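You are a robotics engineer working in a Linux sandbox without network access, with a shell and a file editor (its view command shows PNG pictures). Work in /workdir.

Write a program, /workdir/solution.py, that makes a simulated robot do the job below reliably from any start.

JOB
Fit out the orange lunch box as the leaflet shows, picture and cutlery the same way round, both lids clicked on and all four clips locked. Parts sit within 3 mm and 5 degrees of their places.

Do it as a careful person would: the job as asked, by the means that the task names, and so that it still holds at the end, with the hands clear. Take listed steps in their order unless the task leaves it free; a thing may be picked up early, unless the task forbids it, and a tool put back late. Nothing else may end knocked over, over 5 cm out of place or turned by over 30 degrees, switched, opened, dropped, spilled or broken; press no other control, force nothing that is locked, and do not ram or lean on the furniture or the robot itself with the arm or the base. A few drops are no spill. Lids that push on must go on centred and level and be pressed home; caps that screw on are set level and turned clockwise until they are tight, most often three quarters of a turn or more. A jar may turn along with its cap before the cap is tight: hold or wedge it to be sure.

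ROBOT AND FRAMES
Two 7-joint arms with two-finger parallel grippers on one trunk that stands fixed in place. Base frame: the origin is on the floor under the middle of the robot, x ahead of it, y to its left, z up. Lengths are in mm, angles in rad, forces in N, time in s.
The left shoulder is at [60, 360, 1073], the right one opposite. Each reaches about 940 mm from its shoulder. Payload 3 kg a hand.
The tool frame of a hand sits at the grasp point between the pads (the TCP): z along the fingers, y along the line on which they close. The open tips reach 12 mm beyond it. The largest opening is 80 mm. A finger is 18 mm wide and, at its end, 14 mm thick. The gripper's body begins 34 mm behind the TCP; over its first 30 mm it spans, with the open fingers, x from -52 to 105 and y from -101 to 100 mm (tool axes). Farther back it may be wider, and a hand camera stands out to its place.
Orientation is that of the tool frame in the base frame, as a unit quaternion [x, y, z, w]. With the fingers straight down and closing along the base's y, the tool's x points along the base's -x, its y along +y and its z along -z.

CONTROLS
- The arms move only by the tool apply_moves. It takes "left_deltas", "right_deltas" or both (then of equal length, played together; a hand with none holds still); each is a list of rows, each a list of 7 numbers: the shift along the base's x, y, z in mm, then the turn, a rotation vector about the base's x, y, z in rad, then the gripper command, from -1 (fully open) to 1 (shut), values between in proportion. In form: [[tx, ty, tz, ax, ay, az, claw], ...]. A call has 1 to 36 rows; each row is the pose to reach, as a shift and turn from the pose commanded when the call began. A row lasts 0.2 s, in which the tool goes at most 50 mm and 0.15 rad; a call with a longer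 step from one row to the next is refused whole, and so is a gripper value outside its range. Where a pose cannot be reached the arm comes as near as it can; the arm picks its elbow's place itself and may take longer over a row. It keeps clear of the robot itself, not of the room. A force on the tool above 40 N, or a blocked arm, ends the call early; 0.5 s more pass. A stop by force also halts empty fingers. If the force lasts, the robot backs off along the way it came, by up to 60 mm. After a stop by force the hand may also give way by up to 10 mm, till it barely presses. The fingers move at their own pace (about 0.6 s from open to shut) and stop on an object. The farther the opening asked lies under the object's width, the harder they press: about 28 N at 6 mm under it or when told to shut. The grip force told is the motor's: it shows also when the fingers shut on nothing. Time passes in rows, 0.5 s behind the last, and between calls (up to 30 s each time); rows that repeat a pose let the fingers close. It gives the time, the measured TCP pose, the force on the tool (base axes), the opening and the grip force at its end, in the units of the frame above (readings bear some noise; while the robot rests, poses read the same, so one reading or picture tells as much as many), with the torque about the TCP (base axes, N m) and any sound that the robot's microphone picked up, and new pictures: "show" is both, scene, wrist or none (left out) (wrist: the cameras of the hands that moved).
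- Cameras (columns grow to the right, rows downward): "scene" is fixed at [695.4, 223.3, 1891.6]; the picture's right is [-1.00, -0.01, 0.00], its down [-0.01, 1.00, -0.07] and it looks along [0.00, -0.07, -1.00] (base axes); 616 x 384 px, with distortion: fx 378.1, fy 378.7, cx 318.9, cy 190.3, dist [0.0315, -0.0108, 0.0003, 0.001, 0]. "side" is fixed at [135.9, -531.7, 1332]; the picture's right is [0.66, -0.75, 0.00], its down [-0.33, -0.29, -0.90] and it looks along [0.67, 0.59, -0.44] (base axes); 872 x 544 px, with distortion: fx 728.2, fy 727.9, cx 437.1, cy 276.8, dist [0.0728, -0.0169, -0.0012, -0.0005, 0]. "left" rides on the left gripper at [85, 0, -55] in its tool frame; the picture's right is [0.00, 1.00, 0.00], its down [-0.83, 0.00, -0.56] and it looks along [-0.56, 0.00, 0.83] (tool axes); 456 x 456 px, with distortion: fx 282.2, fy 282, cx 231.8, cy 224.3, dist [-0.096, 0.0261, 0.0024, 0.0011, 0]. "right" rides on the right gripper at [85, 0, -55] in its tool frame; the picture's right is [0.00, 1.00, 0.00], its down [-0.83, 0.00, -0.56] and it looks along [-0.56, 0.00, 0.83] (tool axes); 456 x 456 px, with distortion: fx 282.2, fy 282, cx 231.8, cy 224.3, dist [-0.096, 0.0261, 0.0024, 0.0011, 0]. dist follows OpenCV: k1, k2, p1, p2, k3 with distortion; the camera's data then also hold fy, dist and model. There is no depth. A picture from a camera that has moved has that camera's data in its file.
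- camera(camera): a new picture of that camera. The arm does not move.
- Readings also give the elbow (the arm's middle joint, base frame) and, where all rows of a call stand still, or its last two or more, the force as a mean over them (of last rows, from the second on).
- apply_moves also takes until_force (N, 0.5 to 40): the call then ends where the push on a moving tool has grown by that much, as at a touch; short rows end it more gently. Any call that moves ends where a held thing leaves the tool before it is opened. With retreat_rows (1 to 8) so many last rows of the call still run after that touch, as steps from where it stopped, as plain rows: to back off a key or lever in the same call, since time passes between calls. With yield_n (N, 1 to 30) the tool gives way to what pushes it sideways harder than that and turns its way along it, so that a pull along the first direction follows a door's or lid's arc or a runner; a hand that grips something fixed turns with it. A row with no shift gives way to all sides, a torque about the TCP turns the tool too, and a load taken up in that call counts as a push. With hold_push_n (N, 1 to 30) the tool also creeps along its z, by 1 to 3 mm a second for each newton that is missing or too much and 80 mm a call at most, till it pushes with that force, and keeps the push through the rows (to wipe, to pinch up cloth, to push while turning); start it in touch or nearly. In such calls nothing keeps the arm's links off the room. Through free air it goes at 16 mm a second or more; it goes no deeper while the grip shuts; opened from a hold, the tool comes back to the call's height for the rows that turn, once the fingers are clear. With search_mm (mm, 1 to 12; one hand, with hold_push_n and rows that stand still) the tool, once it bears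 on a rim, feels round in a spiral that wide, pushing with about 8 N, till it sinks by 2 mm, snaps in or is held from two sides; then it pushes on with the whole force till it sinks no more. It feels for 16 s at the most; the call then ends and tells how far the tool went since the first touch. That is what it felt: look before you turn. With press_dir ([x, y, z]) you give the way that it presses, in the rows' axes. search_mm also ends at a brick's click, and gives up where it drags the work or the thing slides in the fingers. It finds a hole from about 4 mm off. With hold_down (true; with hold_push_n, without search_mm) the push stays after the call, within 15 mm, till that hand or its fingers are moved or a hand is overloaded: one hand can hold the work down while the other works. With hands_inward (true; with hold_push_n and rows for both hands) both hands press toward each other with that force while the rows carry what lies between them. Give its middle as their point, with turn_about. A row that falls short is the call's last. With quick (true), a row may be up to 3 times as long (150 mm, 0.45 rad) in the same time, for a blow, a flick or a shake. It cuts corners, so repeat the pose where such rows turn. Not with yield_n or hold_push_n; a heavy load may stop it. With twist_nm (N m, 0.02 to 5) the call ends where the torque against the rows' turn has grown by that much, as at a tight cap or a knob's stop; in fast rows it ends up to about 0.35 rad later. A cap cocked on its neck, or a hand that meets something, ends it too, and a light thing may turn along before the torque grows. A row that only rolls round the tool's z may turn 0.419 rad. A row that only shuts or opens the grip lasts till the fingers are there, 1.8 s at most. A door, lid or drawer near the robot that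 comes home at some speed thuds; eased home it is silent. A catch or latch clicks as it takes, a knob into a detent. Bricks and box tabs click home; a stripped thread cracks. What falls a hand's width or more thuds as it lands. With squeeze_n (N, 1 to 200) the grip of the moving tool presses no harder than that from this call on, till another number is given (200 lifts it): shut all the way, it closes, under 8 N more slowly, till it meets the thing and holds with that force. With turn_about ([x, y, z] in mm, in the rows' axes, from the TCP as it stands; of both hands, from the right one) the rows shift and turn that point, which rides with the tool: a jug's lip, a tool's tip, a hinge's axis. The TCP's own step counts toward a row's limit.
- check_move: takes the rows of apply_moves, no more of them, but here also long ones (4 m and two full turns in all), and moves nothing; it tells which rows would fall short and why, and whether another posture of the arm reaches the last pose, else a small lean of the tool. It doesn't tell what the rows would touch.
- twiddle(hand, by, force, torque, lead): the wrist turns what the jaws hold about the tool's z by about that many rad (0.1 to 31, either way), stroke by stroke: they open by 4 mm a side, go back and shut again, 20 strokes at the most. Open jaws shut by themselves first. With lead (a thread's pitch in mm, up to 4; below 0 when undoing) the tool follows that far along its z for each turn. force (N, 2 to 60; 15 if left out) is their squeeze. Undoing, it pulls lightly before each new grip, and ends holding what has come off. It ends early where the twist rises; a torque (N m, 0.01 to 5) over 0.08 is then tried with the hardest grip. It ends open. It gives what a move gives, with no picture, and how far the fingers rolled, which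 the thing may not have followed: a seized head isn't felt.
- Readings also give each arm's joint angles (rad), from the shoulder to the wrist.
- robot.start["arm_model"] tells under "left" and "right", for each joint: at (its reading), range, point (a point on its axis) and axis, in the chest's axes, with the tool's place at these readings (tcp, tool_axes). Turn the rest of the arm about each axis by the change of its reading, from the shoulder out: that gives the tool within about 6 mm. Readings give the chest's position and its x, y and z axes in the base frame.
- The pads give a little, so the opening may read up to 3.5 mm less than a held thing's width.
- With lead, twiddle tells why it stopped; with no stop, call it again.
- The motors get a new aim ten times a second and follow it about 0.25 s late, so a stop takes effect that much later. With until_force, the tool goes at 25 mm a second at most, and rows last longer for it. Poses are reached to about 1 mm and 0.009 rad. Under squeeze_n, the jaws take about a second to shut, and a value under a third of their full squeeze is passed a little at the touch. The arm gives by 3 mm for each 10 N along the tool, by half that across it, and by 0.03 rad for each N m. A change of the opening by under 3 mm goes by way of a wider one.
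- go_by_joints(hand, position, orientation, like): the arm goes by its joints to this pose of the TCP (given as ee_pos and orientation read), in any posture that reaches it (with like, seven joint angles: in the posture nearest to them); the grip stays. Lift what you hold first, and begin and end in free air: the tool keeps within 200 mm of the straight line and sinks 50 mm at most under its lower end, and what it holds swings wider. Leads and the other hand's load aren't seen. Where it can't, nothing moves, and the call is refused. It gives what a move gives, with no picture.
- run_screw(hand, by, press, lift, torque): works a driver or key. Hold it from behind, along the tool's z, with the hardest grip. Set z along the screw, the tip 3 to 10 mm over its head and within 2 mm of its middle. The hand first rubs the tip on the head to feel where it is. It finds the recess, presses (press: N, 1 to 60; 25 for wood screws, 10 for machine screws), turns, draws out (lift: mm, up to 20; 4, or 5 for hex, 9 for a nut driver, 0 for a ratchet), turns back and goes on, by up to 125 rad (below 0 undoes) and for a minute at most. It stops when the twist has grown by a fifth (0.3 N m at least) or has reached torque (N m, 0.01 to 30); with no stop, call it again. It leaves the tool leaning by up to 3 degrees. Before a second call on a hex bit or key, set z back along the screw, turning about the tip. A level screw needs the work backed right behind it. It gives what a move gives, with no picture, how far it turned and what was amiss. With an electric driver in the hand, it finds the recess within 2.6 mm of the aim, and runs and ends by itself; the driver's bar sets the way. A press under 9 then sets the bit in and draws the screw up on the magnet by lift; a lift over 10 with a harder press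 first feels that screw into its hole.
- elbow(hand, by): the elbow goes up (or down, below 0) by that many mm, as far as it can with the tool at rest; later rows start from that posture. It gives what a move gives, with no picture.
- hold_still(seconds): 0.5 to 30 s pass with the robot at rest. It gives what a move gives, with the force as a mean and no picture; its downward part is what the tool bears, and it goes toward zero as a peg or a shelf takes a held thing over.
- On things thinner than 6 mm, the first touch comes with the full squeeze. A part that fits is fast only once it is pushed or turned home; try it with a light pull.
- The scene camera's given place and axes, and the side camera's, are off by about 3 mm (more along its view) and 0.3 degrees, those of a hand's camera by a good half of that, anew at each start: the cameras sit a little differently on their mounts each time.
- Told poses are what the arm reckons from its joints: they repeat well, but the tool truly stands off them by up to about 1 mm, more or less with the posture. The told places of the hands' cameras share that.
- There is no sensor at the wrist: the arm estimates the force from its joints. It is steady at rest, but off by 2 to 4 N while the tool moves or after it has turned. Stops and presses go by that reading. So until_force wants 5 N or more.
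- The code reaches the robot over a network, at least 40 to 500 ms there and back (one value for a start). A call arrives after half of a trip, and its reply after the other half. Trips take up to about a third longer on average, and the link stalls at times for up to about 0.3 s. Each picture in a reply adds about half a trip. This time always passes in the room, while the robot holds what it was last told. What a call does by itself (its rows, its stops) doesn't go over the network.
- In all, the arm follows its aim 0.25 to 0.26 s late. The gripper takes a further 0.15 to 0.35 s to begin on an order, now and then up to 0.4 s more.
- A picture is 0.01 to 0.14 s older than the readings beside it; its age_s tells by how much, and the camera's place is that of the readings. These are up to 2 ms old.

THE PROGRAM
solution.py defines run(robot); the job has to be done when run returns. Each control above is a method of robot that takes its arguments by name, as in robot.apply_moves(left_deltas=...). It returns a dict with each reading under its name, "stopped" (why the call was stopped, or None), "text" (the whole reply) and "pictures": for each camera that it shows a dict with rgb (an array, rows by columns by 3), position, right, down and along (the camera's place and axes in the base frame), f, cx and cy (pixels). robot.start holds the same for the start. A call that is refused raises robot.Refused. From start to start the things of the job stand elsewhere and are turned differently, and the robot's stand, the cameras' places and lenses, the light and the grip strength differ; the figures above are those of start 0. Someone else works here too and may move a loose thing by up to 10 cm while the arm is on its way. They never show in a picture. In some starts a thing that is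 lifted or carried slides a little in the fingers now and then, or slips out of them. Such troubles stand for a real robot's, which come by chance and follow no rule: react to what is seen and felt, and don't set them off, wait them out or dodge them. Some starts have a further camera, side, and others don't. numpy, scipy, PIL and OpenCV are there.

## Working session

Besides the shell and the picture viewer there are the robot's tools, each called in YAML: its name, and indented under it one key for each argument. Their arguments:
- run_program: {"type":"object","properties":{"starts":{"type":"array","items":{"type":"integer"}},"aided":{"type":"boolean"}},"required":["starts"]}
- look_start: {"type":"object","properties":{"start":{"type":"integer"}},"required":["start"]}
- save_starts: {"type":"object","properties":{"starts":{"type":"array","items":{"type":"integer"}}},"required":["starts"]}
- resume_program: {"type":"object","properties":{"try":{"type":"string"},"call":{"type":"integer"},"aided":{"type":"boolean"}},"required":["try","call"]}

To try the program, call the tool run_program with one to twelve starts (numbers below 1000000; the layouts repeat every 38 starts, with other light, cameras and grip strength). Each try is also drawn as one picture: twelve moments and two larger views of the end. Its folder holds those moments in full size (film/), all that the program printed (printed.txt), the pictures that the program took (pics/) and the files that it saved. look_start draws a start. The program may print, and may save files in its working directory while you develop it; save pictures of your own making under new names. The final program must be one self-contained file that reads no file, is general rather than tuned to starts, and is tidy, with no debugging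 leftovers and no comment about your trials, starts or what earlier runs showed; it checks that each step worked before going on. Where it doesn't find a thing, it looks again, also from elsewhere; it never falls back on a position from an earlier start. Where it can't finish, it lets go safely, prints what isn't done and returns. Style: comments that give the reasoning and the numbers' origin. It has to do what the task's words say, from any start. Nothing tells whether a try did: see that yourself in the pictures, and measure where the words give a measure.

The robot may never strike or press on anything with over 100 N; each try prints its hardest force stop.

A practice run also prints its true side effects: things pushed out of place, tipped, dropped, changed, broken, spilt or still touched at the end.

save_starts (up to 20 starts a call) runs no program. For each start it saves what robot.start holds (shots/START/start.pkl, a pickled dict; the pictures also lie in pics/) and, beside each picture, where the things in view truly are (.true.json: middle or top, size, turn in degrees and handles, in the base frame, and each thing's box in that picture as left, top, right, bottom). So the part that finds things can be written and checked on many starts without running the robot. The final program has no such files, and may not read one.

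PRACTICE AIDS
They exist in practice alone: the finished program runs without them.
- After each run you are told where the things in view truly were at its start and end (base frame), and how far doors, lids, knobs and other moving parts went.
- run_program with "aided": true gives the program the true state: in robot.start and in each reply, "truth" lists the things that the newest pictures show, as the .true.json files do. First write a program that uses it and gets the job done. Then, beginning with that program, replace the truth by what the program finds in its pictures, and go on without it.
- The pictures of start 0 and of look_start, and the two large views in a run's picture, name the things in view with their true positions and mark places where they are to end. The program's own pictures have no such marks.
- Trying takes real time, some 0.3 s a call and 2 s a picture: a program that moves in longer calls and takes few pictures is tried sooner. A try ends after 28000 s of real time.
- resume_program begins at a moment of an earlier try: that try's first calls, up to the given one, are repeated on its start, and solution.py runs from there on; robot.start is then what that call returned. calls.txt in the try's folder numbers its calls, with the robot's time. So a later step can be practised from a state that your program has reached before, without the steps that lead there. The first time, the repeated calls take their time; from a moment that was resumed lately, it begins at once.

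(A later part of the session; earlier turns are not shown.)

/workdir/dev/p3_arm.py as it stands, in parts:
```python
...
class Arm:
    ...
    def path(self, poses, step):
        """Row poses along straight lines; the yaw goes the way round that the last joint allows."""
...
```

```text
truly, at the start (base frame, mm): lunch box divider middle [630.0, 25.0, 791.0], turned -90.0 degrees; pickle tub middle [666.0, -124.0, 785.0], turned -175.0 degrees; small spoon middle [597.0, -100.0, 784.0], turned -90.0 degrees; small fork middle [555.0, -100.0, 783.0], turned -90.0 degrees; pickle tub lid middle [596.0, -221.0, 771.0], turned -56.0 degrees; balloon lunch box lid middle [625.0, 435.0, 799.0], turned -90.0 degrees; purple lunch box left end clip middle [645.0, -430.0, 932.0], turned to -0.0 degrees (shut 0.0, open 110.0); orange lunch box right end clip middle [625.0, 322.0, 805.0], turned to 110.0 degrees (shut 0.0, open 110.0); orange lunch box middle [635.0, 185.0, 794.0], turned -90.0 degrees; lunch box work board middle [615.0, 185.0, 779.0], turned -90.0 degrees; orange lunch box near side clip middle [550.0, 435.0, 805.0], turned to 110.0 degrees (shut 0.0, open 110.0); lunch box leaflet middle [829.0, 199.0, 893.0], turned -90.0 degrees; orange lunch box far side clip middle [700.0, 435.0, 805.0], turned to 110.0 degrees (shut 0.0, open 110.0); purple lunch box lid middle [650.0, -530.0, 941.0], turned -87.0 degrees; purple lunch box near side clip middle [586.0, -533.0, 932.0], turned to -0.0 degrees (shut 0.0, open 110.0); purple lunch box far side clip middle [714.0, -527.0, 932.0], turned to -0.0 degrees (shut 0.0, open 110.0)
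truly, at the end (base frame, mm): lunch box divider middle [633.0, 165.0, 794.0], turned -90.0 degrees; pickle tub middle [633.0, 130.0, 788.0], turned 90.0 degrees; small spoon middle [652.0, 220.0, 792.0], turned -90.0 degrees; small fork middle [613.0, 220.0, 791.0], turned -90.0 degrees; pickle tub lid middle [633.0, 130.0, 807.0], turned -90.0 degrees; balloon lunch box lid middle [632.0, 183.0, 820.0], turned -90.0 degrees; purple lunch box near side clip middle [586.0, -533.0, 932.0], turned to -0.0 degrees (shut 0.0, open 110.0); purple lunch box left end clip middle [645.0, -430.0, 932.0], turned to -0.0 degrees (shut 0.0, open 110.0); purple lunch box lid middle [650.0, -530.0, 941.0], turned -87.0 degrees; purple lunch box middle [650.0, -530.0, 915.0], turned -87.0 degrees; purple lunch box far side clip middle [714.0, -527.0, 932.0], turned to -0.0 degrees (shut 0.0, open 110.0); orange lunch box left end clip middle [632.0, 287.0, 812.0], turned to 0.2 degrees (shut 0.0, open 110.0); orange lunch box near side clip middle [567.0, 183.0, 811.0], turned to 0.4 degrees (shut 0.0, open 110.0); lunch box work board middle [615.0, 185.0, 779.0], turned -90.0 degrees; orange lunch box middle [633.0, 183.0, 794.0], turned -90.0 degrees
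truly, parts that move: purple lunch box left end clip turns from 0 (shut) to 110 (open) degrees: -0 at the start, -0 to -0 on the way, -0 at the end; orange lunch box right end clip turns from 0 (shut) to 110 (open) degrees: 110 at the start, 0.2 to 110 on the way, 0.2 at the end; orange lunch box near side clip turns from 0 (shut) to 110 (open) degrees: 110 at the start, 0.4 to 110 on the way, 0.4 at the end; orange lunch box far side clip turns from 0 (shut) to 110 (open) degrees: 110 at the start, 0.4 to 110 on the way, 0.4 at the end; purple lunch box near side clip turns from 0 (shut) to 110 (open) degrees: -0 at the start, -0 to -0 on the way, -0 at the end; purple lunch box far side clip turns from 0 (shut) to 110 (open) degrees: -0 at the start, -0 to -0 on the way, -0 at the end; orange lunch box left end clip turns from 0 (shut) to 110 (open) degrees: 110 at the start, 0.2 to 110 on the way, 0.2 at the end; pink lunch box right end clip turns from 0 (shut) to 110 (open) degrees: -0 at the start, -0 to -0 on the way, -0 at the end
The lunch box is fitted out and locked.

start 194: the program ran to its end; ended at 574 s after 365 calls; force stops 0; side effects: none; picture: runs/065_start194/film.png
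truly, at the start (base frame, mm): lunch box divider middle [780.0, -25.0, 791.0], turned -90.0 degrees; pickle tub middle [832.0, -109.0, 785.0], turned -103.0 degrees; small spoon middle [747.0, -150.0, 784.0], turned -90.0 degrees; small fork middle [705.0, -150.0, 783.0], turned -90.0 degrees; pickle tub lid middle [785.0, -266.0, 772.0], turned -35.0 degrees; balloon lunch box lid middle [775.0, 385.0, 799.0], turned -90.0 degrees; purple lunch box left end clip middle [795.0, -480.0, 932.0], turned to -0.0 degrees (shut 0.0, open 110.0); orange lunch box near side clip middle [700.0, 385.0, 805.0], turned to 110.0 degrees (shut 0.0, open 110.0); purple lunch box near side clip middle [736.0, -583.0, 932.0], turned to -0.0 degrees (shut 0.0, open 110.0); orange lunch box right end clip middle [775.0, 272.0, 805.0], turned to 110.0 degrees (shut 0.0, open 110.0); lunch box work board middle [765.0, 135.0, 779.0], turned -90.0 degrees; orange lunch box middle [785.0, 135.0, 794.0], turned -90.0 degrees; purple lunch box lid middle [800.0, -580.0, 941.0], turned -87.0 degrees; purple lunch box middle [800.0, -580.0, 915.0], turned -87.0 degrees; purple lunch box far side clip middle [864.0, -577.0, 932.0], turned to -0.0 degrees (shut 0.0, open 110.0)
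truly, at the end (base frame, mm): lunch box divider middle [783.0, 116.0, 794.0], turned -90.0 degrees; pickle tub middle [783.0, 80.0, 788.0], turned 90.0 degrees; small spoon middle [803.0, 171.0, 792.0], turned -90.0 degrees; small fork middle [764.0, 172.0, 791.0], turned -90.0 degrees; pickle tub lid middle [783.0, 80.0, 807.0], turned -89.0 degrees; balloon lunch box lid middle [783.0, 134.0, 820.0], turned -90.0 degrees; purple lunch box near side clip middle [736.0, -583.0, 932.0], turned to -0.0 degrees (shut 0.0, open 110.0); purple lunch box left end clip middle [795.0, -480.0, 932.0], turned to -0.0 degrees (shut 0.0, open 110.0); purple lunch box lid middle [800.0, -580.0, 941.0], turned -87.0 degrees; purple lunch box middle [800.0, -580.0, 915.0], turned -87.0 degrees
truly, parts that move: purple lunch box left end clip turns from 0 (shut) to 110 (open) degrees: -0 at the start, -0 to -0 on the way, -0 at the end; orange lunch box near side clip turns from 0 (shut) to 110 (open) degrees: 110 at the start, 0.2 to 110 on the way, 0.4 at the end; purple lunch box near side clip turns from 0 (shut) to 110 (open) degrees: -0 at the start, -0 to -0 on the way, -0 at the end; orange lunch box right end clip turns from 0 (shut) to 110 (open) degrees: 110 at the start, 0.2 to 110 on the way, 0.2 at the end; purple lunch box far side clip turns from 0 (shut) to 110 (open) degrees: -0 at the start, -0 to -0 on the way, -0 at the end; orange lunch box far side clip turns from 0 (shut) to 110 (open) degrees: 110 at the start, 0.3 to 110 on the way, 0.3 at the end; orange lunch box left end clip turns from 0 (shut) to 110 (open) degrees: 110 at the start, 0.2 to 110 on the way, 0.2 at the end; pink lunch box near side clip turns from 0 (shut) to 110 (open) degrees: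 -0 at the start, -0 to -0 on the way, -0 at the end
Trouble: the right arm did not get there: stopped in row 2 (right hand): the held thing left the tool; the commanded pose is now the measured one
Trouble: the right arm did not get there: stopped in row 2 (right hand): the held thing left the tool; the commanded pose is now the measured one
The lunch box is fitted out and locked.

start 195: the program ran to its end; ended at 387 s after 273 calls; force stops 0; side effects: none; picture: runs/065_start195/film.png
truly, at the start (base frame, mm): lunch box divider middle [680.0, -25.0, 791.0], turned -90.0 degrees; pickle tub middle [749.0, -268.0, 781.0], turned -107.0 degrees; small spoon middle [647.0, -150.0, 784.0], turned -90.0 degrees; small fork middle [605.0, -150.0, 783.0], turned -90.0 degrees; pickle tub lid middle [647.0, -267.0, 772.0], turned 53.0 degrees; balloon lunch box lid middle [675.0, 385.0, 799.0], turned -90.0 degrees; purple lunch box left end clip middle [695.0, -480.0, 932.0], turned to -0.0 degrees (shut 0.0, open 110.0); purple lunch box near side clip middle [635.0, -584.0, 932.0], turned to -0.0 degrees (shut 0.0, open 110.0); orange lunch box right end clip middle [675.0, 271.0, 805.0], turned to 110.0 degrees (shut 0.0, open 110.0); orange lunch box middle [685.0, 135.0, 794.0], turned -90.0 degrees; purple lunch box lid middle [700.0, -580.0, 941.0], turned -87.0 degrees; lunch box work board middle [665.0, 135.0, 779.0], turned -90.0 degrees; purple lunch box middle [700.0, -580.0, 915.0], turned -87.0 degrees; orange lunch box near side clip middle [600.0, 385.0, 805.0], turned to 110.0 degrees (shut 0.0, open 110.0)
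truly, at the end (base frame, mm): lunch box divider middle [685.0, 119.0, 794.0], turned -90.0 degrees; pickle tub middle [684.0, 82.0, 788.0], turned 90.0 degrees; small spoon middle [704.0, 173.0, 792.0], turned -90.0 degrees; small fork middle [664.0, 172.0, 791.0], turned -90.0 degrees; pickle tub lid middle [684.0, 82.0, 807.0], turned -90.0 degrees; balloon lunch box lid middle [684.0, 136.0, 820.0], turned -90.0 degrees; purple lunch box near side clip middle [635.0, -584.0, 932.0], turned to -0.0 degrees (shut 0.0, open 110.0); purple lunch box left end clip middle [695.0, -480.0, 932.0], turned to -0.0 degrees (shut 0.0, open 110.0); purple lunch box lid middle [700.0, -580.0, 941.0], turned -87.0 degrees; purple lunch box middle [700.0, -580.0, 915.0], turned -87.0 degrees; orange lunch box left end clip middle [684.0, 241.0, 812.0], turned to 0.2 degrees (shut 0.0, open 110.0); orange lunch box near side clip middle [618.0, 136.0, 811.0], turned to 0.4 degrees (shut 0.0, open 110.0)
truly, parts that move: purple lunch box left end clip turns from 0 (shut) to 110 (open) degrees: -0 at the start, -0 to -0 on the way, -0 at the end; purple lunch box near side clip turns from 0 (shut) to 110 (open) degrees: -0 at the start, -0 to -0 on the way, -0 at the end; orange lunch box right end clip turns from 0 (shut) to 110 (open) degrees: 110 at the start, 0.2 to 110 on the way, 0.2 at the end; orange lunch box near side clip turns from 0 (shut) to 110 (open) degrees: 110 at the start, 0.4 to 110 on the way, 0.4 at the end; orange lunch box far side clip turns from 0 (shut) to 110 (open) degrees: 110 at the start, 0.1 to 110 on the way, 0.3 at the end; pink lunch box right end clip turns from 0 (shut) to 110 (open) degrees: -0 at the start, -0 to -0 on the way, -0 at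 the end; right bench cupboard door turns from 0 (shut) to 108 (open) degrees: 0 at the start, 0 to 0 on the way, 0 at the end; orange lunch box left end clip turns from 0 (shut) to 110 (open) degrees: 110 at the start, 0.2 to 110 on the way, 0.2 at the end
The lunch box is fitted out and locked.

start 196: the program ran to its end; ended at 391 s after 254 calls; force stops 0; side effects: none; picture: runs/065_start196/film.png
truly, at the start (base frame, mm): lunch box divider middle [680.0, -25.0, 791.0], turned -90.0 degrees; pickle tub middle [641.0, -327.0, 776.0], turned 84.0 degrees; small spoon middle [647.0, -150.0, 784.0], turned -90.0 degrees; small fork middle [605.0, -150.0, 783.0], turned -90.0 degrees; pickle tub lid middle [782.0, -117.0, 772.0], turned 4.0 degrees; balloon lunch box lid middle [675.0, 385.0, 799.0], turned -90.0 degrees; purple lunch box left end clip middle [695.0, -480.0, 932.0], turned to -0.0 degrees (shut 0.0, open 110.0); orange lunch box right end clip middle [675.0, 271.0, 805.0], turned to 110.0 degrees (shut 0.0, open 110.0); orange lunch box near side clip middle [600.0, 385.0, 805.0], turned to 110.0 degrees (shut 0.0, open 110.0); orange lunch box middle [685.0, 135.0, 794.0], turned -90.0 degrees; lunch box work board middle [665.0, 135.0, 779.0], turned -90.0 degrees; purple lunch box lid middle [700.0, -580.0, 941.0], turned -87.0 degrees; purple lunch box middle [700.0, -580.0, 915.0], turned -87.0 degrees; orange lunch box far side clip middle [750.0, 385.0, 805.0], turned to 110.0 degrees (shut 0.0, open 110.0); lunch box leaflet middle [879.0, 149.0, 893.0], turned -90.0 degrees; polythene bag middle [915.0, -351.0, 773.0], its own corners [[918.0, -271.0, 785.0], [969.0, -384.0, 774.0], [930.0, -424.0,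 760.0], [956.0, -308.0, 772.0]], 53% lying open
truly, at the end (base frame, mm): lunch box divider middle [683.0, 115.0, 794.0], turned -90.0 degrees; pickle tub middle [684.0, 78.0, 788.0], turned -90.0 degrees; small spoon middle [703.0, 170.0, 792.0], turned -90.0 degrees; small fork middle [664.0, 170.0, 791.0], turned -90.0 degrees; pickle tub lid middle [684.0, 78.0, 807.0], turned 90.0 degrees; balloon lunch box lid middle [684.0, 133.0, 820.0], turned -90.0 degrees; purple lunch box near side clip middle [635.0, -584.0, 932.0], turned to -0.0 degrees (shut 0.0, open 110.0); purple lunch box left end clip middle [695.0, -480.0, 932.0], turned to -0.0 degrees (shut 0.0, open 110.0); purple lunch box lid middle [700.0, -580.0, 941.0], turned -87.0 degrees; purple lunch box middle [700.0, -580.0, 915.0], turned -87.0 degrees; orange lunch box left end clip middle [684.0, 238.0, 812.0], turned to 0.2 degrees (shut 0.0, open 110.0); orange lunch box near side clip middle [618.0, 133.0, 811.0], turned to 0.3 degrees (shut 0.0, open 110.0)
truly, parts that move: purple lunch box left end clip turns from 0 (shut) to 110 (open) degrees: -0 at the start, -0 to -0 on the way, -0 at the end; orange lunch box right end clip turns from 0 (shut) to 110 (open) degrees: 110 at the start, 0.2 to 110 on the way, 0.2 at the end; orange lunch box near side clip turns from 0 (shut) to 110 (open) degrees: 110 at the start, 0.2 to 110 on the way, 0.3 at the end; orange lunch box far side clip turns from 0 (shut) to 110 (open) degrees: 110 at the start, 0.2 to 110 on the way, 0.3 at the end; orange lunch box left end clip turns from 0 (shut) to 110 (open) degrees: 110 at the start, 0.2 to 110 on the way, 0.2 at the end; pink lunch box right end clip turns from 0 (shut) to 110 (open)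 degrees: -0 at the start, -0 to -0 on the way, -0 at the end; right bench cupboard door turns from 0 (shut) to 108 (open) degrees: 0 at the start, 0 to 0 on the way, 0 at the end; purple lunch box near side clip turns from 0 (shut) to 110 (open) degrees: -0 at the start, -0 to -0 on the way, -0 at the end
The lunch box is fitted out and locked.

start 197: the program ran to its end; ended at 416 s after 244 calls; force stops 0; side effects: none; picture: runs/065_start197/film.png
truly, at the start (base frame, mm): lunch box divider middle [680.0, -25.0, 791.0], turned -90.0 degrees; pickle tub middle [721.0, -100.0, 785.0], turned -90.0 degrees; small spoon middle [647.0, -150.0, 784.0], turned -90.0 degrees; small fork middle [605.0, -150.0, 783.0], turned -90.0 degrees; pickle tub lid middle [715.0, -214.0, 775.0], turned -5.0 degrees; balloon lunch box lid middle [675.0, 385.0, 799.0], turned -90.0 degrees; purple lunch box left end clip middle [695.0, -480.0, 932.0], turned to -0.0 degrees (shut 0.0, open 110.0); orange lunch box right end clip middle [675.0, 271.0, 805.0], turned to 110.0 degrees (shut 0.0, open 110.0); purple lunch box near side clip middle [635.0, -584.0, 932.0], turned to -0.0 degrees (shut 0.0, open 110.0); orange lunch box near side clip middle [600.0, 385.0, 805.0], turned to 110.0 degrees (shut 0.0, open 110.0); orange lunch box middle [685.0, 135.0, 794.0], turned -90.0 degrees; purple lunch box lid middle [700.0, -580.0, 941.0], turned -87.0 degrees; lunch box work board middle [665.0, 135.0, 779.0], turned -90.0 degrees; purple lunch box middle [700.0, -580.0, 915.0], turned -87.0 degrees; orange lunch box far side clip middle [750.0, 385.0, 805.0], turned to 110.0 degrees (shut 0.0, open 110.0); lunch box leaflet middle [879.0, 149.0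, 893.0], turned -90.0 degrees
truly, at the end (base frame, mm): lunch box divider middle [685.0, 118.0, 794.0], turned -89.0 degrees; pickle tub middle [685.0, 81.0, 788.0], turned -89.0 degrees; small spoon middle [703.0, 172.0, 792.0], turned -88.0 degrees; small fork middle [664.0, 172.0, 791.0], turned -89.0 degrees; pickle tub lid middle [685.0, 81.0, 806.0], turned 91.0 degrees; balloon lunch box lid middle [684.0, 135.0, 820.0], turned -89.0 degrees; purple lunch box near side clip middle [635.0, -584.0, 932.0], turned to -0.0 degrees (shut 0.0, open 110.0); purple lunch box left end clip middle [695.0, -480.0, 932.0], turned to -0.0 degrees (shut 0.0, open 110.0); purple lunch box lid middle [700.0, -580.0, 941.0], turned -87.0 degrees; purple lunch box middle [700.0, -580.0, 915.0], turned -87.0 degrees; purple lunch box right end clip middle [705.0, -681.0, 932.0], turned to -0.0 degrees (shut 0.0, open 110.0); purple lunch box far side clip middle [764.0, -577.0, 932.0], turned to -0.0 degrees (shut 0.0, open 110.0); orange lunch box left end clip middle [682.0, 240.0, 812.0], turned to 0.2 degrees (shut 0.0, open 110.0); orange lunch box near side clip middle [618.0, 134.0, 811.0], turned to 0.3 degrees (shut 0.0, open 110.0)
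truly, parts that move: purple lunch box left end clip turns from 0 (shut) to 110 (open) degrees: -0 at the start, -0 to -0 on the way, -0 at the end; orange lunch box right end clip turns from 0 (shut) to 110 (open) degrees: 110 at the start, 0.2 to 110 on the way, 0.2 at the end; purple lunch box near side clip turns from 0 (shut) to 110 (open) degrees: -0 at the start, -0 to -0 on the way, -0 at the end; orange lunch box near side clip turns from 0 (shut) to 110 (open) degrees: 110 at the start, 0.1 to 110 on the way, 0.3 at the end; orange lunch box far side clip turns from 0 (shut) to 110 (open) degrees: 110 at the start, 0.2 to 110 on the way, 0.3 at the end; orange lunch box left end clip turns from 0 (shut) to 110 (open) degrees: 110 at the start, 0.2 to 110 on the way, 0.2 at the end; pink lunch box right end clip turns from 0 (shut) to 110 (open) degrees: -0 at the start, -0 to -0 on the way, -0 at the end; purple lunch box far side clip turns from 0 (shut) to 110 (open) degrees: -0 at the start, -0 to -0 on the way, -0 at the end
Trouble: the left arm did not get there: stopped in row 1 (left hand): the held thing left the tool; the commanded pose is now the measured one
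The lunch box is fitted out and locked.

start 198: the program ran to its end; ended at 382 s after 223 calls; force stops 0; side effects: none; picture: runs/065_start198/film.png
truly, at the start (base frame, mm): lunch box divider middle [630.0, 25.0, 791.0], turned -90.0 degrees; pickle tub middle [646.0, -275.0, 776.0], turned -68.0 degrees; small spoon middle [597.0, -100.0, 784.0], turned -90.0 degrees; small fork middle [555.0, -100.0, 783.0], turned -90.0 degrees; pickle tub lid middle [761.0, -191.0, 766.0], turned -104.0 degrees; balloon lunch box lid middle [625.0, 435.0, 799.0], turned -90.0 degrees; orange lunch box middle [635.0, 185.0, 794.0], turned -90.0 degrees; lunch box work board middle [615.0, 185.0, 779.0], turned -90.0 degrees; orange lunch box right end clip middle [625.0, 321.0, 805.0], turned to 110.0 degrees (shut 0.0, open 110.0); purple lunch box left end clip middle [645.0, -430.0, 932.0], turned to -0.0 degrees (shut 0.0, open 110.0); lunch box leaflet middle [829.0, 199.0, 893.0], turned -90.0 degrees; orange lunch box near side clip middle [550.0, 435.0, 805.0], turned to 110.0 degrees (shut 0.0, open 110.0); purple lunch box near side clip middle [585.0, -533.0, 932.0], turned to -0.0 degrees (shut 0.0, open 110.0); purple lunch box lid middle [650.0, -530.0, 941.0], turned -87.0 degrees; orange lunch box far side clip middle [700.0, 435.0, 805.0], turned to 110.0 degrees (shut 0.0, open 110.0); purple lunch box middle [650.0, -530.0, 915.0], turned -87.0 degrees
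truly, at the end (base frame, mm): lunch box divider middle [635.0, 167.0, 794.0], turned -90.0 degrees; pickle tub middle [636.0, 132.0, 788.0], turned 90.0 degrees; small spoon middle [654.0, 220.0, 792.0], turned -90.0 degrees; small fork middle [615.0, 222.0, 791.0], turned -90.0 degrees; pickle tub lid middle [636.0, 131.0, 807.0], turned -90.0 degrees; balloon lunch box lid middle [635.0, 185.0, 820.0], turned -90.0 degrees; purple lunch box near side clip middle [585.0, -533.0, 932.0], turned to -0.0 degrees (shut 0.0, open 110.0); purple lunch box left end clip middle [645.0, -430.0, 932.0], turned to -0.0 degrees (shut 0.0, open 110.0); purple lunch box lid middle [650.0, -530.0, 941.0], turned -87.0 degrees; purple lunch box middle [650.0, -530.0, 915.0], turned -87.0 degrees; purple lunch box right end clip middle [655.0, -631.0, 932.0], turned to -0.0 degrees (shut 0.0, open 110.0); orange lunch box left end clip middle [634.0, 290.0, 812.0], turned to 0.2 degrees (shut 0.0, open 110.0); orange lunch box near side clip middle [569.0, 185.0, 811.0], turned to 0.5 degrees (shut 0.0, open 110.0); lunch box work board middle [615.0, 185.0, 779.0], turned -90.0 degrees; orange lunch box middle [635.0, 185.0, 794.0], turned -90.0 degrees
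truly, parts that move: orange lunch box right end clip turns from 0 (shut) to 110 (open) degrees: 110 at the start, 0.2 to 110 on the way, 0.3 at the end; purple lunch box left end clip turns from 0 (shut) to 110 (open) degrees: -0 at the start, -0 to -0 on the way, -0 at the end; orange lunch box near side clip turns from 0 (shut) to 110 (open) degrees: 110 at the start, 0.5 to 110 on the way, 0.5 at the end; purple lunch box near side clip turns from 0 (shut) to 110 (open) degrees: -0 at the start, -0 to -0 on the way, -0 at the end; orange lunch box far side clip turns from 0 (shut) to 110 (open) degrees: 110 at the start, 0.2 to 110 on the way, 0.2 at the end; purple lunch box far side clip turns from 0 (shut) to 110 (open) degrees: -0 at the start, -0 to -0 on the way, -0 at the end; orange lunch box left end clip turns from 0 (shut) to 110 (open) degrees: 110 at the start, 0.2 to 110 on the way, 0.2 at the end; pink lunch box right end clip turns from 0 (shut) to 110 (open) degrees: -0 at the start, -0 to -0 on the way, -0 at the end
The lunch box is fitted out and locked.

start 199: the program ran to its end; ended at 483 s after 275 calls; force stops 0; side effects: none; picture: runs/065_start199/film.png
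truly, at the start (base frame, mm): lunch box divider middle [780.0, 25.0, 791.0], turned -90.0 degrees; pickle tub middle [864.0, -235.0, 776.0], turned 107.0 degrees; small spoon middle [747.0, -100.0, 784.0], turned -90.0 degrees; small fork middle [705.0, -100.0, 783.0], turned -90.0 degrees; pickle tub lid middle [848.0, -88.0, 775.0], turned -172.0 degrees; balloon lunch box lid middle [775.0, 435.0, 799.0], turned -90.0 degrees; orange lunch box near side clip middle [700.0, 435.0, 805.0], turned to 110.0 degrees (shut 0.0, open 110.0); orange lunch box right end clip middle [775.0, 321.0, 805.0], turned to 110.0 degrees (shut 0.0, open 110.0); lunch box work board middle [765.0, 185.0, 779.0], turned -90.0 degrees; orange lunch box middle [785.0, 185.0, 794.0], turned -90.0 degrees; purple lunch box left end clip middle [795.0, -430.0, 932.0], turned to -0.0 degrees (shut 0.0, open 110.0); orange lunch box far side clip middle [850.0, 435.0, 805.0], turned to 110.0 degrees (shut 0.0, open 110.0); orange lunch box left end clip middle [775.0, 548.0, 805.0], turned to 110.0 degrees (shut 0.0, open 110.0); purple lunch box near side clip middle [735.0, -534.0, 932.0], turned to -0.0 degrees (shut 0.0, open 110.0)
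truly, at the end (base frame, mm): lunch box divider middle [784.0, 168.0, 794.0], turned -90.0 degrees; pickle tub middle [782.0, 130.0, 788.0], turned -89.0 degrees; small spoon middle [803.0, 221.0, 792.0], turned -90.0 degrees; small fork middle [763.0, 221.0, 791.0], turned -90.0 degrees; pickle tub lid middle [782.0, 130.0, 807.0], turned -89.0 degrees; balloon lunch box lid middle [783.0, 186.0, 820.0], turned -89.0 degrees; purple lunch box near side clip middle [735.0, -534.0, 932.0], turned to -0.0 degrees (shut 0.0, open 110.0); purple lunch box left end clip middle [795.0, -430.0, 932.0], turned to -0.0 degrees (shut 0.0, open 110.0); purple lunch box lid middle [800.0, -530.0, 941.0], turned -87.0 degrees; purple lunch box middle [800.0, -530.0, 915.0], turned -87.0 degrees
truly, parts that move: orange lunch box near side clip turns from 0 (shut) to 110 (open) degrees: 110 at the start, 0.2 to 110 on the way, 0.4 at the end; orange lunch box right end clip turns from 0 (shut) to 110 (open) degrees: 110 at the start, 0.2 to 110 on the way, 0.3 at the end; purple lunch box left end clip turns from 0 (shut) to 110 (open) degrees: -0 at the start, -0 to -0 on the way, -0 at the end; orange lunch box far side clip turns from 0 (shut) to 110 (open) degrees: 110 at the start, 0.2 to 110 on the way, 0.3 at the end; orange lunch box left end clip turns from 0 (shut) to 110 (open) degrees: 110 at the start, 0.2 to 110 on the way, 0.2 at the end; purple lunch box near side clip turns from 0 (shut) to 110 (open) degrees: -0 at the start, -0 to -0 on the way, -0 at the end; pink lunch box near side clip turns from 0 (shut) to 110 (open) degrees: -0 at the start, -0 to -0 on the way, -0 at the end; right bench cupboard door turns from 0 (shut) to 108 (open) degrees: 0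 at the start, 0 to 0 on the way, 0 at the end
The lunch box is fitted out and locked.

start 200: the program ran to its end; ended at 404 s after 236 calls; force stops 0; side effects: none; picture: runs/065_start200/film.png
truly, at the start (base frame, mm): lunch box divider middle [680.0, -25.0, 791.0], turned -90.0 degrees; pickle tub middle [721.0, -100.0, 785.0], turned -90.0 degrees; small spoon middle [647.0, -150.0, 784.0], turned -90.0 degrees; small fork middle [605.0, -150.0, 783.0], turned -90.0 degrees; pickle tub lid middle [818.0, -152.0, 766.0], turned 62.0 degrees; balloon lunch box lid middle [675.0, 385.0, 799.0], turned -90.0 degrees; orange lunch box right end clip middle [675.0, 271.0, 805.0], turned to 110.0 degrees (shut 0.0, open 110.0); purple lunch box left end clip middle [695.0, -480.0, 932.0], turned to -0.0 degrees (shut 0.0, open 110.0); orange lunch box middle [685.0, 135.0, 794.0], turned -90.0 degrees; lunch box work board middle [665.0, 135.0, 779.0], turned -90.0 degrees; orange lunch box near side clip middle [600.0, 385.0, 805.0], turned to 110.0 degrees (shut 0.0, open 110.0); purple lunch box near side clip middle [635.0, -584.0, 932.0], turned to -0.0 degrees (shut 0.0, open 110.0); orange lunch box far side clip middle [750.0, 385.0, 805.0], turned to 110.0 degrees (shut 0.0, open 110.0); lunch box leaflet middle [879.0, 149.0, 893.0], turned -90.0 degrees; purple lunch box lid middle [700.0, -580.0, 941.0], turned -87.0 degrees; purple lunch box middle [700.0, -580.0, 915.0], turned -87.0 degrees
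truly, at the end (base frame, mm): lunch box divider middle [686.0, 117.0, 794.0], turned -90.0 degrees; pickle tub middle [686.0, 81.0, 788.0], turned -90.0 degrees; small spoon middle [704.0, 171.0, 792.0], turned -89.0 degrees; small fork middle [664.0, 172.0, 791.0], turned -90.0 degrees; pickle tub lid middle [686.0, 81.0, 806.0], turned 90.0 degrees; balloon lunch box lid middle [684.0, 135.0, 820.0], turned -90.0 degrees; purple lunch box near side clip middle [635.0, -584.0, 932.0], turned to -0.0 degrees (shut 0.0, open 110.0); purple lunch box left end clip middle [695.0, -480.0, 932.0], turned to -0.0 degrees (shut 0.0, open 110.0); purple lunch box lid middle [700.0, -580.0, 941.0], turned -87.0 degrees; purple lunch box middle [700.0, -580.0, 915.0], turned -87.0 degrees; orange lunch box left end clip middle [684.0, 240.0, 812.0], turned to 0.2 degrees (shut 0.0, open 110.0); orange lunch box near side clip middle [619.0, 135.0, 811.0], turned to 0.4 degrees (shut 0.0, open 110.0)
truly, parts that move: orange lunch box right end clip turns from 0 (shut) to 110 (open) degrees: 110 at the start, 0.2 to 110 on the way, 0.3 at the end; purple lunch box left end clip turns from 0 (shut) to 110 (open) degrees: -0 at the start, -0 to -0 on the way, -0 at the end; orange lunch box near side clip turns from 0 (shut) to 110 (open) degrees: 110 at the start, 0.4 to 110 on the way, 0.4 at the end; purple lunch box near side clip turns from 0 (shut) to 110 (open) degrees: -0 at the start, -0 to -0 on the way, -0 at the end; orange lunch box far side clip turns from 0 (shut) to 110 (open) degrees: 110 at the start, 0.1 to 110 on the way, 0.3 at the end; right bench cupboard door turns from 0 (shut) to 108 (open) degrees: 0 at the start, 0 to 0 on the way, 0 at the end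; orange lunch box left end clip turns from 0 (shut) to 110 (open) degrees: 110 at the start, 0.2 to 110 on the way, 0.2 at the end; pink lunch box near side clip turns from 0 (shut) to 110 (open) degrees: -0 at the start, -0 to -0 on the way, -0 at the end
The lunch box is fitted out and locked.

start 201: the program ran to its end; ended at 596 s after 345 calls; force stops 0; side effects: none; picture: runs/065_start201/film.png
truly, at the start (base frame, mm): lunch box divider middle [780.0, -25.0, 791.0], turned -90.0 degrees; pickle tub middle [821.0, -100.0, 785.0], turned -90.0 degrees; small spoon middle [747.0, -150.0, 784.0], turned -90.0 degrees; small fork middle [705.0, -150.0, 783.0], turned -90.0 degrees; pickle tub lid middle [876.0, -215.0, 774.0], turned 148.0 degrees; balloon lunch box lid middle [775.0, 385.0, 799.0], turned -90.0 degrees; purple lunch box left end clip middle [795.0, -480.0, 932.0], turned to -0.0 degrees (shut 0.0, open 110.0); purple lunch box near side clip middle [735.0, -584.0, 932.0], turned to -0.0 degrees (shut 0.0, open 110.0); purple lunch box lid middle [800.0, -580.0, 941.0], turned -87.0 degrees; orange lunch box middle [785.0, 135.0, 794.0], turned -90.0 degrees; orange lunch box right end clip middle [775.0, 271.0, 805.0], turned to 110.0 degrees (shut 0.0, open 110.0); lunch box work board middle [765.0, 135.0, 779.0], turned -90.0 degrees; purple lunch box middle [800.0, -580.0, 915.0], turned -87.0 degrees; orange lunch box near side clip middle [700.0, 385.0, 805.0], turned to 110.0 degrees (shut 0.0, open 110.0); purple lunch box far side clip middle [864.0, -577.0, 932.0], turned to -0.0 degrees (shut 0.0, open 110.0)
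truly, at the end (base frame, mm): lunch box divider middle [788.0, 117.0, 794.0], turned -91.0 degrees; pickle tub middle [786.0, 81.0, 788.0], turned -90.0 degrees; small spoon middle [807.0, 172.0, 792.0], turned -91.0 degrees; small fork middle [767.0, 172.0, 791.0], turned -91.0 degrees; pickle tub lid middle [786.0, 81.0, 807.0], turned 91.0 degrees; balloon lunch box lid middle [787.0, 135.0, 820.0], turned -91.0 degrees; purple lunch box near side clip middle [735.0, -584.0, 932.0], turned to -0.0 degrees (shut 0.0, open 110.0); purple lunch box left end clip middle [795.0, -480.0, 932.0], turned to -0.0 degrees (shut 0.0, open 110.0); purple lunch box lid middle [800.0, -580.0, 941.0], turned -87.0 degrees; purple lunch box middle [800.0, -580.0, 915.0], turned -87.0 degrees
truly, parts that move: purple lunch box left end clip turns from 0 (shut) to 110 (open) degrees: -0 at the start, -0 to -0 on the way, -0 at the end; purple lunch box near side clip turns from 0 (shut) to 110 (open) degrees: -0 at the start, -0 to -0 on the way, -0 at the end; orange lunch box right end clip turns from 0 (shut) to 110 (open) degrees: 110 at the start, 0.2 to 110 on the way, 0.3 at the end; orange lunch box near side clip turns from 0 (shut) to 110 (open) degrees: 110 at the start, 0.2 to 110 on the way, 0.4 at the end; purple lunch box far side clip turns from 0 (shut) to 110 (open) degrees: -0 at the start, -0 to -0 on the way, -0 at the end; orange lunch box far side clip turns from 0 (shut) to 110 (open) degrees: 110 at the start, 0.4 to 110 on the way, 0.4 at the end; pink lunch box right end clip turns from 0 (shut) to 110 (open) degrees: -0 at the start, -0 to -0 on the way, -0 at the end; orange lunch box left end clip turns from 0 (shut) to 110 (open) degrees: 110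 at the start, 0.2 to 110 on the way, 0.2 at the end
Trouble: the left arm did not get there: stopped in row 3 (left hand): the held thing left the tool; the commanded pose is now the measured one
Trouble: the left arm did not get there: stopped in row 2 (left hand): the held thing left the tool; the commanded pose is now the measured one
The lunch box is fitted out and locked.
```

```bash
cd /workdir && md5sum solution.py && wc -l solution.py && ls runs | tail -15 && ls runs/065_start201 && cat runs/065_start201/printed.txt | head -30 && sed -n 1,60p solution.py
```

```text
7c7ada02d6400fcad15919301fb7d5bc  solution.py
1541 solution.py
064_start187
064_start188
064_start189
065_start190
065_start191
065_start192
065_start193
065_start194
065_start195
065_start196
065_start197
065_start198
065_start199
065_start200
065_start201
calls.txt
film
film.png
pics
printed.txt
solution.py
Trouble: the left arm did not get there: stopped in row 3 (left hand): the held thing left the tool; the commanded pose is now the measured one
Trouble: the left arm did not get there: stopped in row 2 (left hand): the held thing left the tool; the commanded pose is now the measured one
The lunch box is fitted out and locked.
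"""Fit out the orange lunch box as its leaflet shows.

The leaflet's order: divider, tub, tub lid (clicked on), fork, spoon, box lid
(clicked on), then the side clips and the end clips.

Parts are found by laying models of their outlines on the hand cameras' pictures.
For each part the arm and grip are chosen that keep clear of everything known; a
part that no single grip can both take and put in is handed over on the work
board. The load is measured in the hand over the box and lowered by feel. After
each step a look into the box, and the sounds heard, tell what is left to do, so
a part that has slipped, fallen or been moved is simply found and fetched again.

Sections: geometry, parts, vision, arms, bench, job.
"""

import itertools
import re
from collections import Counter
from dataclasses import dataclass, field, replace

import cv2
import numpy as np
from scipy.ndimage import gaussian_filter1d
from scipy.spatial.transform import Rotation


class Trouble(Exception):
    """A step did not go as planned; the caller looks again and retries."""


# ------------------------------------------------------------------ geometry
# Poses are 4 x 4 matrices. Lengths are in mm and angles in degrees.

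def pose(x=0.0, y=0.0, z=0.0, yaw=0.0, pitch=0.0, roll=0.0):
    result = np.eye(4)
    result[:3, :3] = Rotation.from_euler("ZYX", [yaw, pitch, roll], degrees=True).as_matrix()
    result[:3, 3] = x, y, z
    return result


def from_vector(vector):
    """The pose for a shift and a rotation vector."""
    result = np.eye(4)
    result[:3, :3] = Rotation.from_rotvec(np.radians(vector[3:])).as_matrix()
    result[:3, 3] = vector[:3]
    return result


def to_vector(frame):
    return np.r_[frame[:3, 3], np.degrees(Rotation.from_matrix(frame[:3, :3]).as_rotvec())]


def relative(frame, other):
    """The pose of other as seen from frame."""
    return np.linalg.solve(frame, other)


def apart(a, b):
    """Distance and angle between two poses."""
    vector = to_vector(relative(a, b))
```

View /workdir/runs/065_start201/film.png

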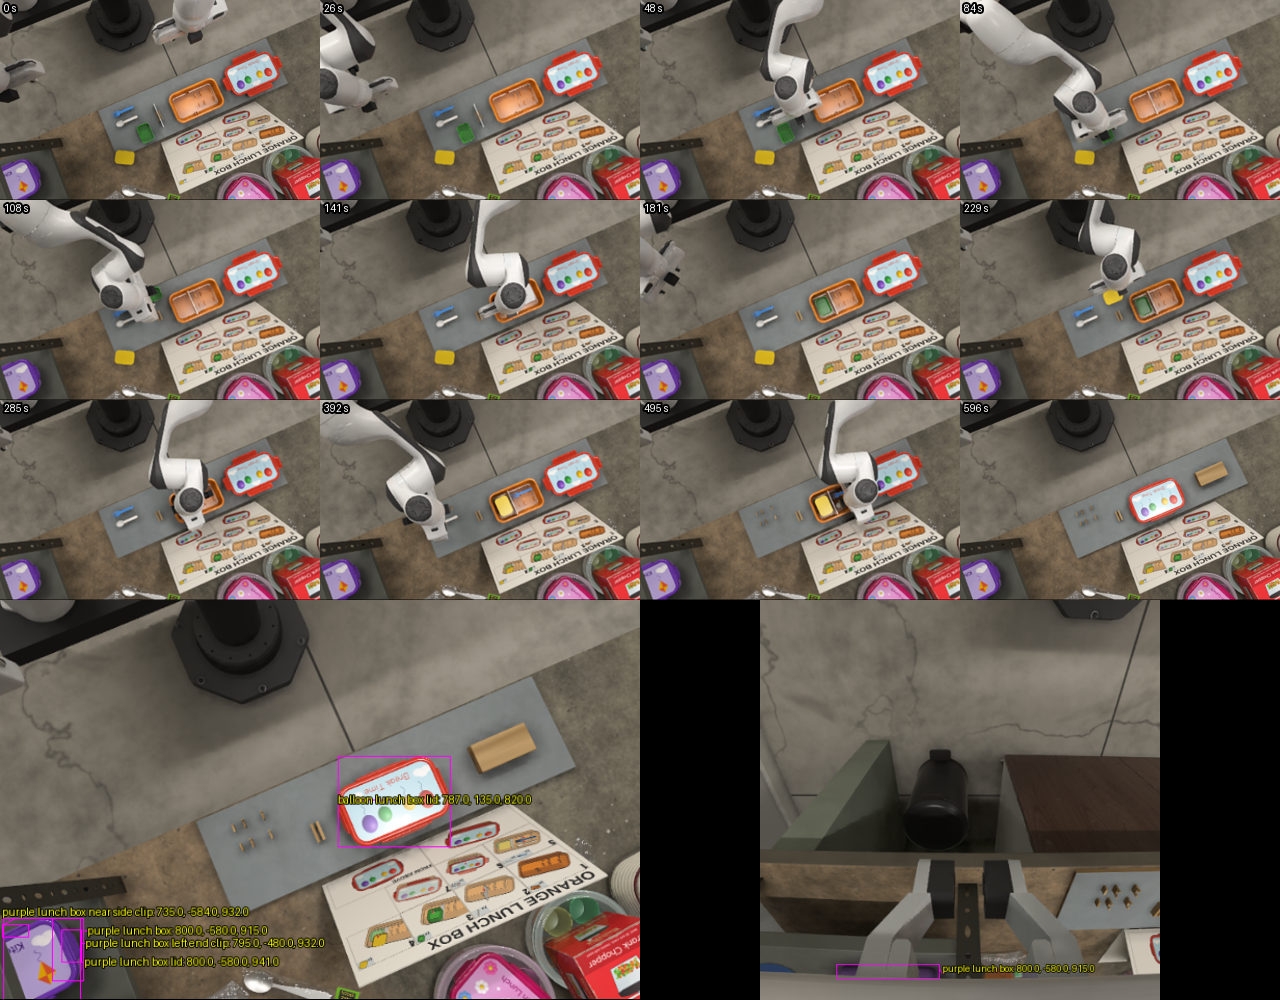

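```bash
cd /workdir && for s in 194 197 201; do echo "== $s"; cat runs/065_start$s/printed.txt; grep -n -i -E "left the tool|thud" runs/065_start$s/calls.txt | cut -c1-260; done; echo; head -5 runs/065_start201/calls.txt | cut -c1-250; for s in $(seq 190 201); do echo "$s: $(grep -c -i thud runs/065_start$s/calls.txt) thuds; $(tail -1 runs/065_start$s/printed.txt); $(wc -l < runs/065_start$s/printed.txt) lines"; done; ls runs/065_start201/pics | head -8; ls runs/065_start201/pics | wc -l
```

```text
== 194
Trouble: the right arm did not get there: stopped in row 2 (right hand): the held thing left the tool; the commanded pose is now the measured one
Trouble: the right arm did not get there: stopped in row 2 (right hand): the held thing left the tool; the commanded pose is now the measured one
The lunch box is fitted out and locked.
== 197
Trouble: the left arm did not get there: stopped in row 1 (left hand): the held thing left the tool; the commanded pose is now the measured one
The lunch box is fitted out and locked.
== 201
Trouble: the left arm did not get there: stopped in row 3 (left hand): the held thing left the tool; the commanded pose is now the measured one
Trouble: the left arm did not get there: stopped in row 2 (left hand): the held thing left the tool; the commanded pose is now the measured one
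The lunch box is fitted out and locked.

1 2.7 s apply_moves
2 4.7 s apply_moves
3 4.9 s camera
4 8.0 s apply_moves
5 9.9 s apply_moves
190: 0 thuds; The lunch box is fitted out and locked.; 1 lines
191: 0 thuds; The lunch box is fitted out and locked.; 1 lines
192: 0 thuds; The lunch box is fitted out and locked.; 1 lines
193: 0 thuds; The lunch box is fitted out and locked.; 1 lines
194: 0 thuds; The lunch box is fitted out and locked.; 3 lines
195: 0 thuds; The lunch box is fitted out and locked.; 1 lines
196: 0 thuds; The lunch box is fitted out and locked.; 1 lines
197: 0 thuds; The lunch box is fitted out and locked.; 2 lines
198: 0 thuds; The lunch box is fitted out and locked.; 1 lines
199: 0 thuds; The lunch box is fitted out and locked.; 1 lines
200: 0 thuds; The lunch box is fitted out and locked.; 1 lines
201: 0 thuds; The lunch box is fitted out and locked.; 3 lines
000_left.json
000_left.png
000_right.json
000_right.png
000_scene.json
000_scene.png
000_side.json
000_side.png
92
```

```bash
cd /workdir && cat > /tmp/sheet.py <<'E'
import sys,glob,os,cv2,numpy as np
for s in sys.argv[1:]:
    fs=[f for f in sorted(glob.glob(f'runs/065_start{s}/pics/*.png')) if not os.path.basename(f).startswith('000')]
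    T=[]
    for f in fs:
        im=cv2.imread(f); im=cv2.resize(im,(200,200),interpolation=cv2.INTER_AREA)
        cv2.putText(im,os.path.basename(f)[:-4],(2,14),0,0.5,(0,255,255),1); T.append(im)
    n=8
    while len(T)%n: T.append(np.zeros((200,200,3),np.uint8))
    cv2.imwrite(f'/tmp/sheet{s}.png',np.vstack([np.hstack(T[i:i+n]) for i in range(0,len(T),n)]))
    print(s,len(fs))
E
python3 /tmp/sheet.py 194 197 201
```

```text
194 43
197 29
201 42
```

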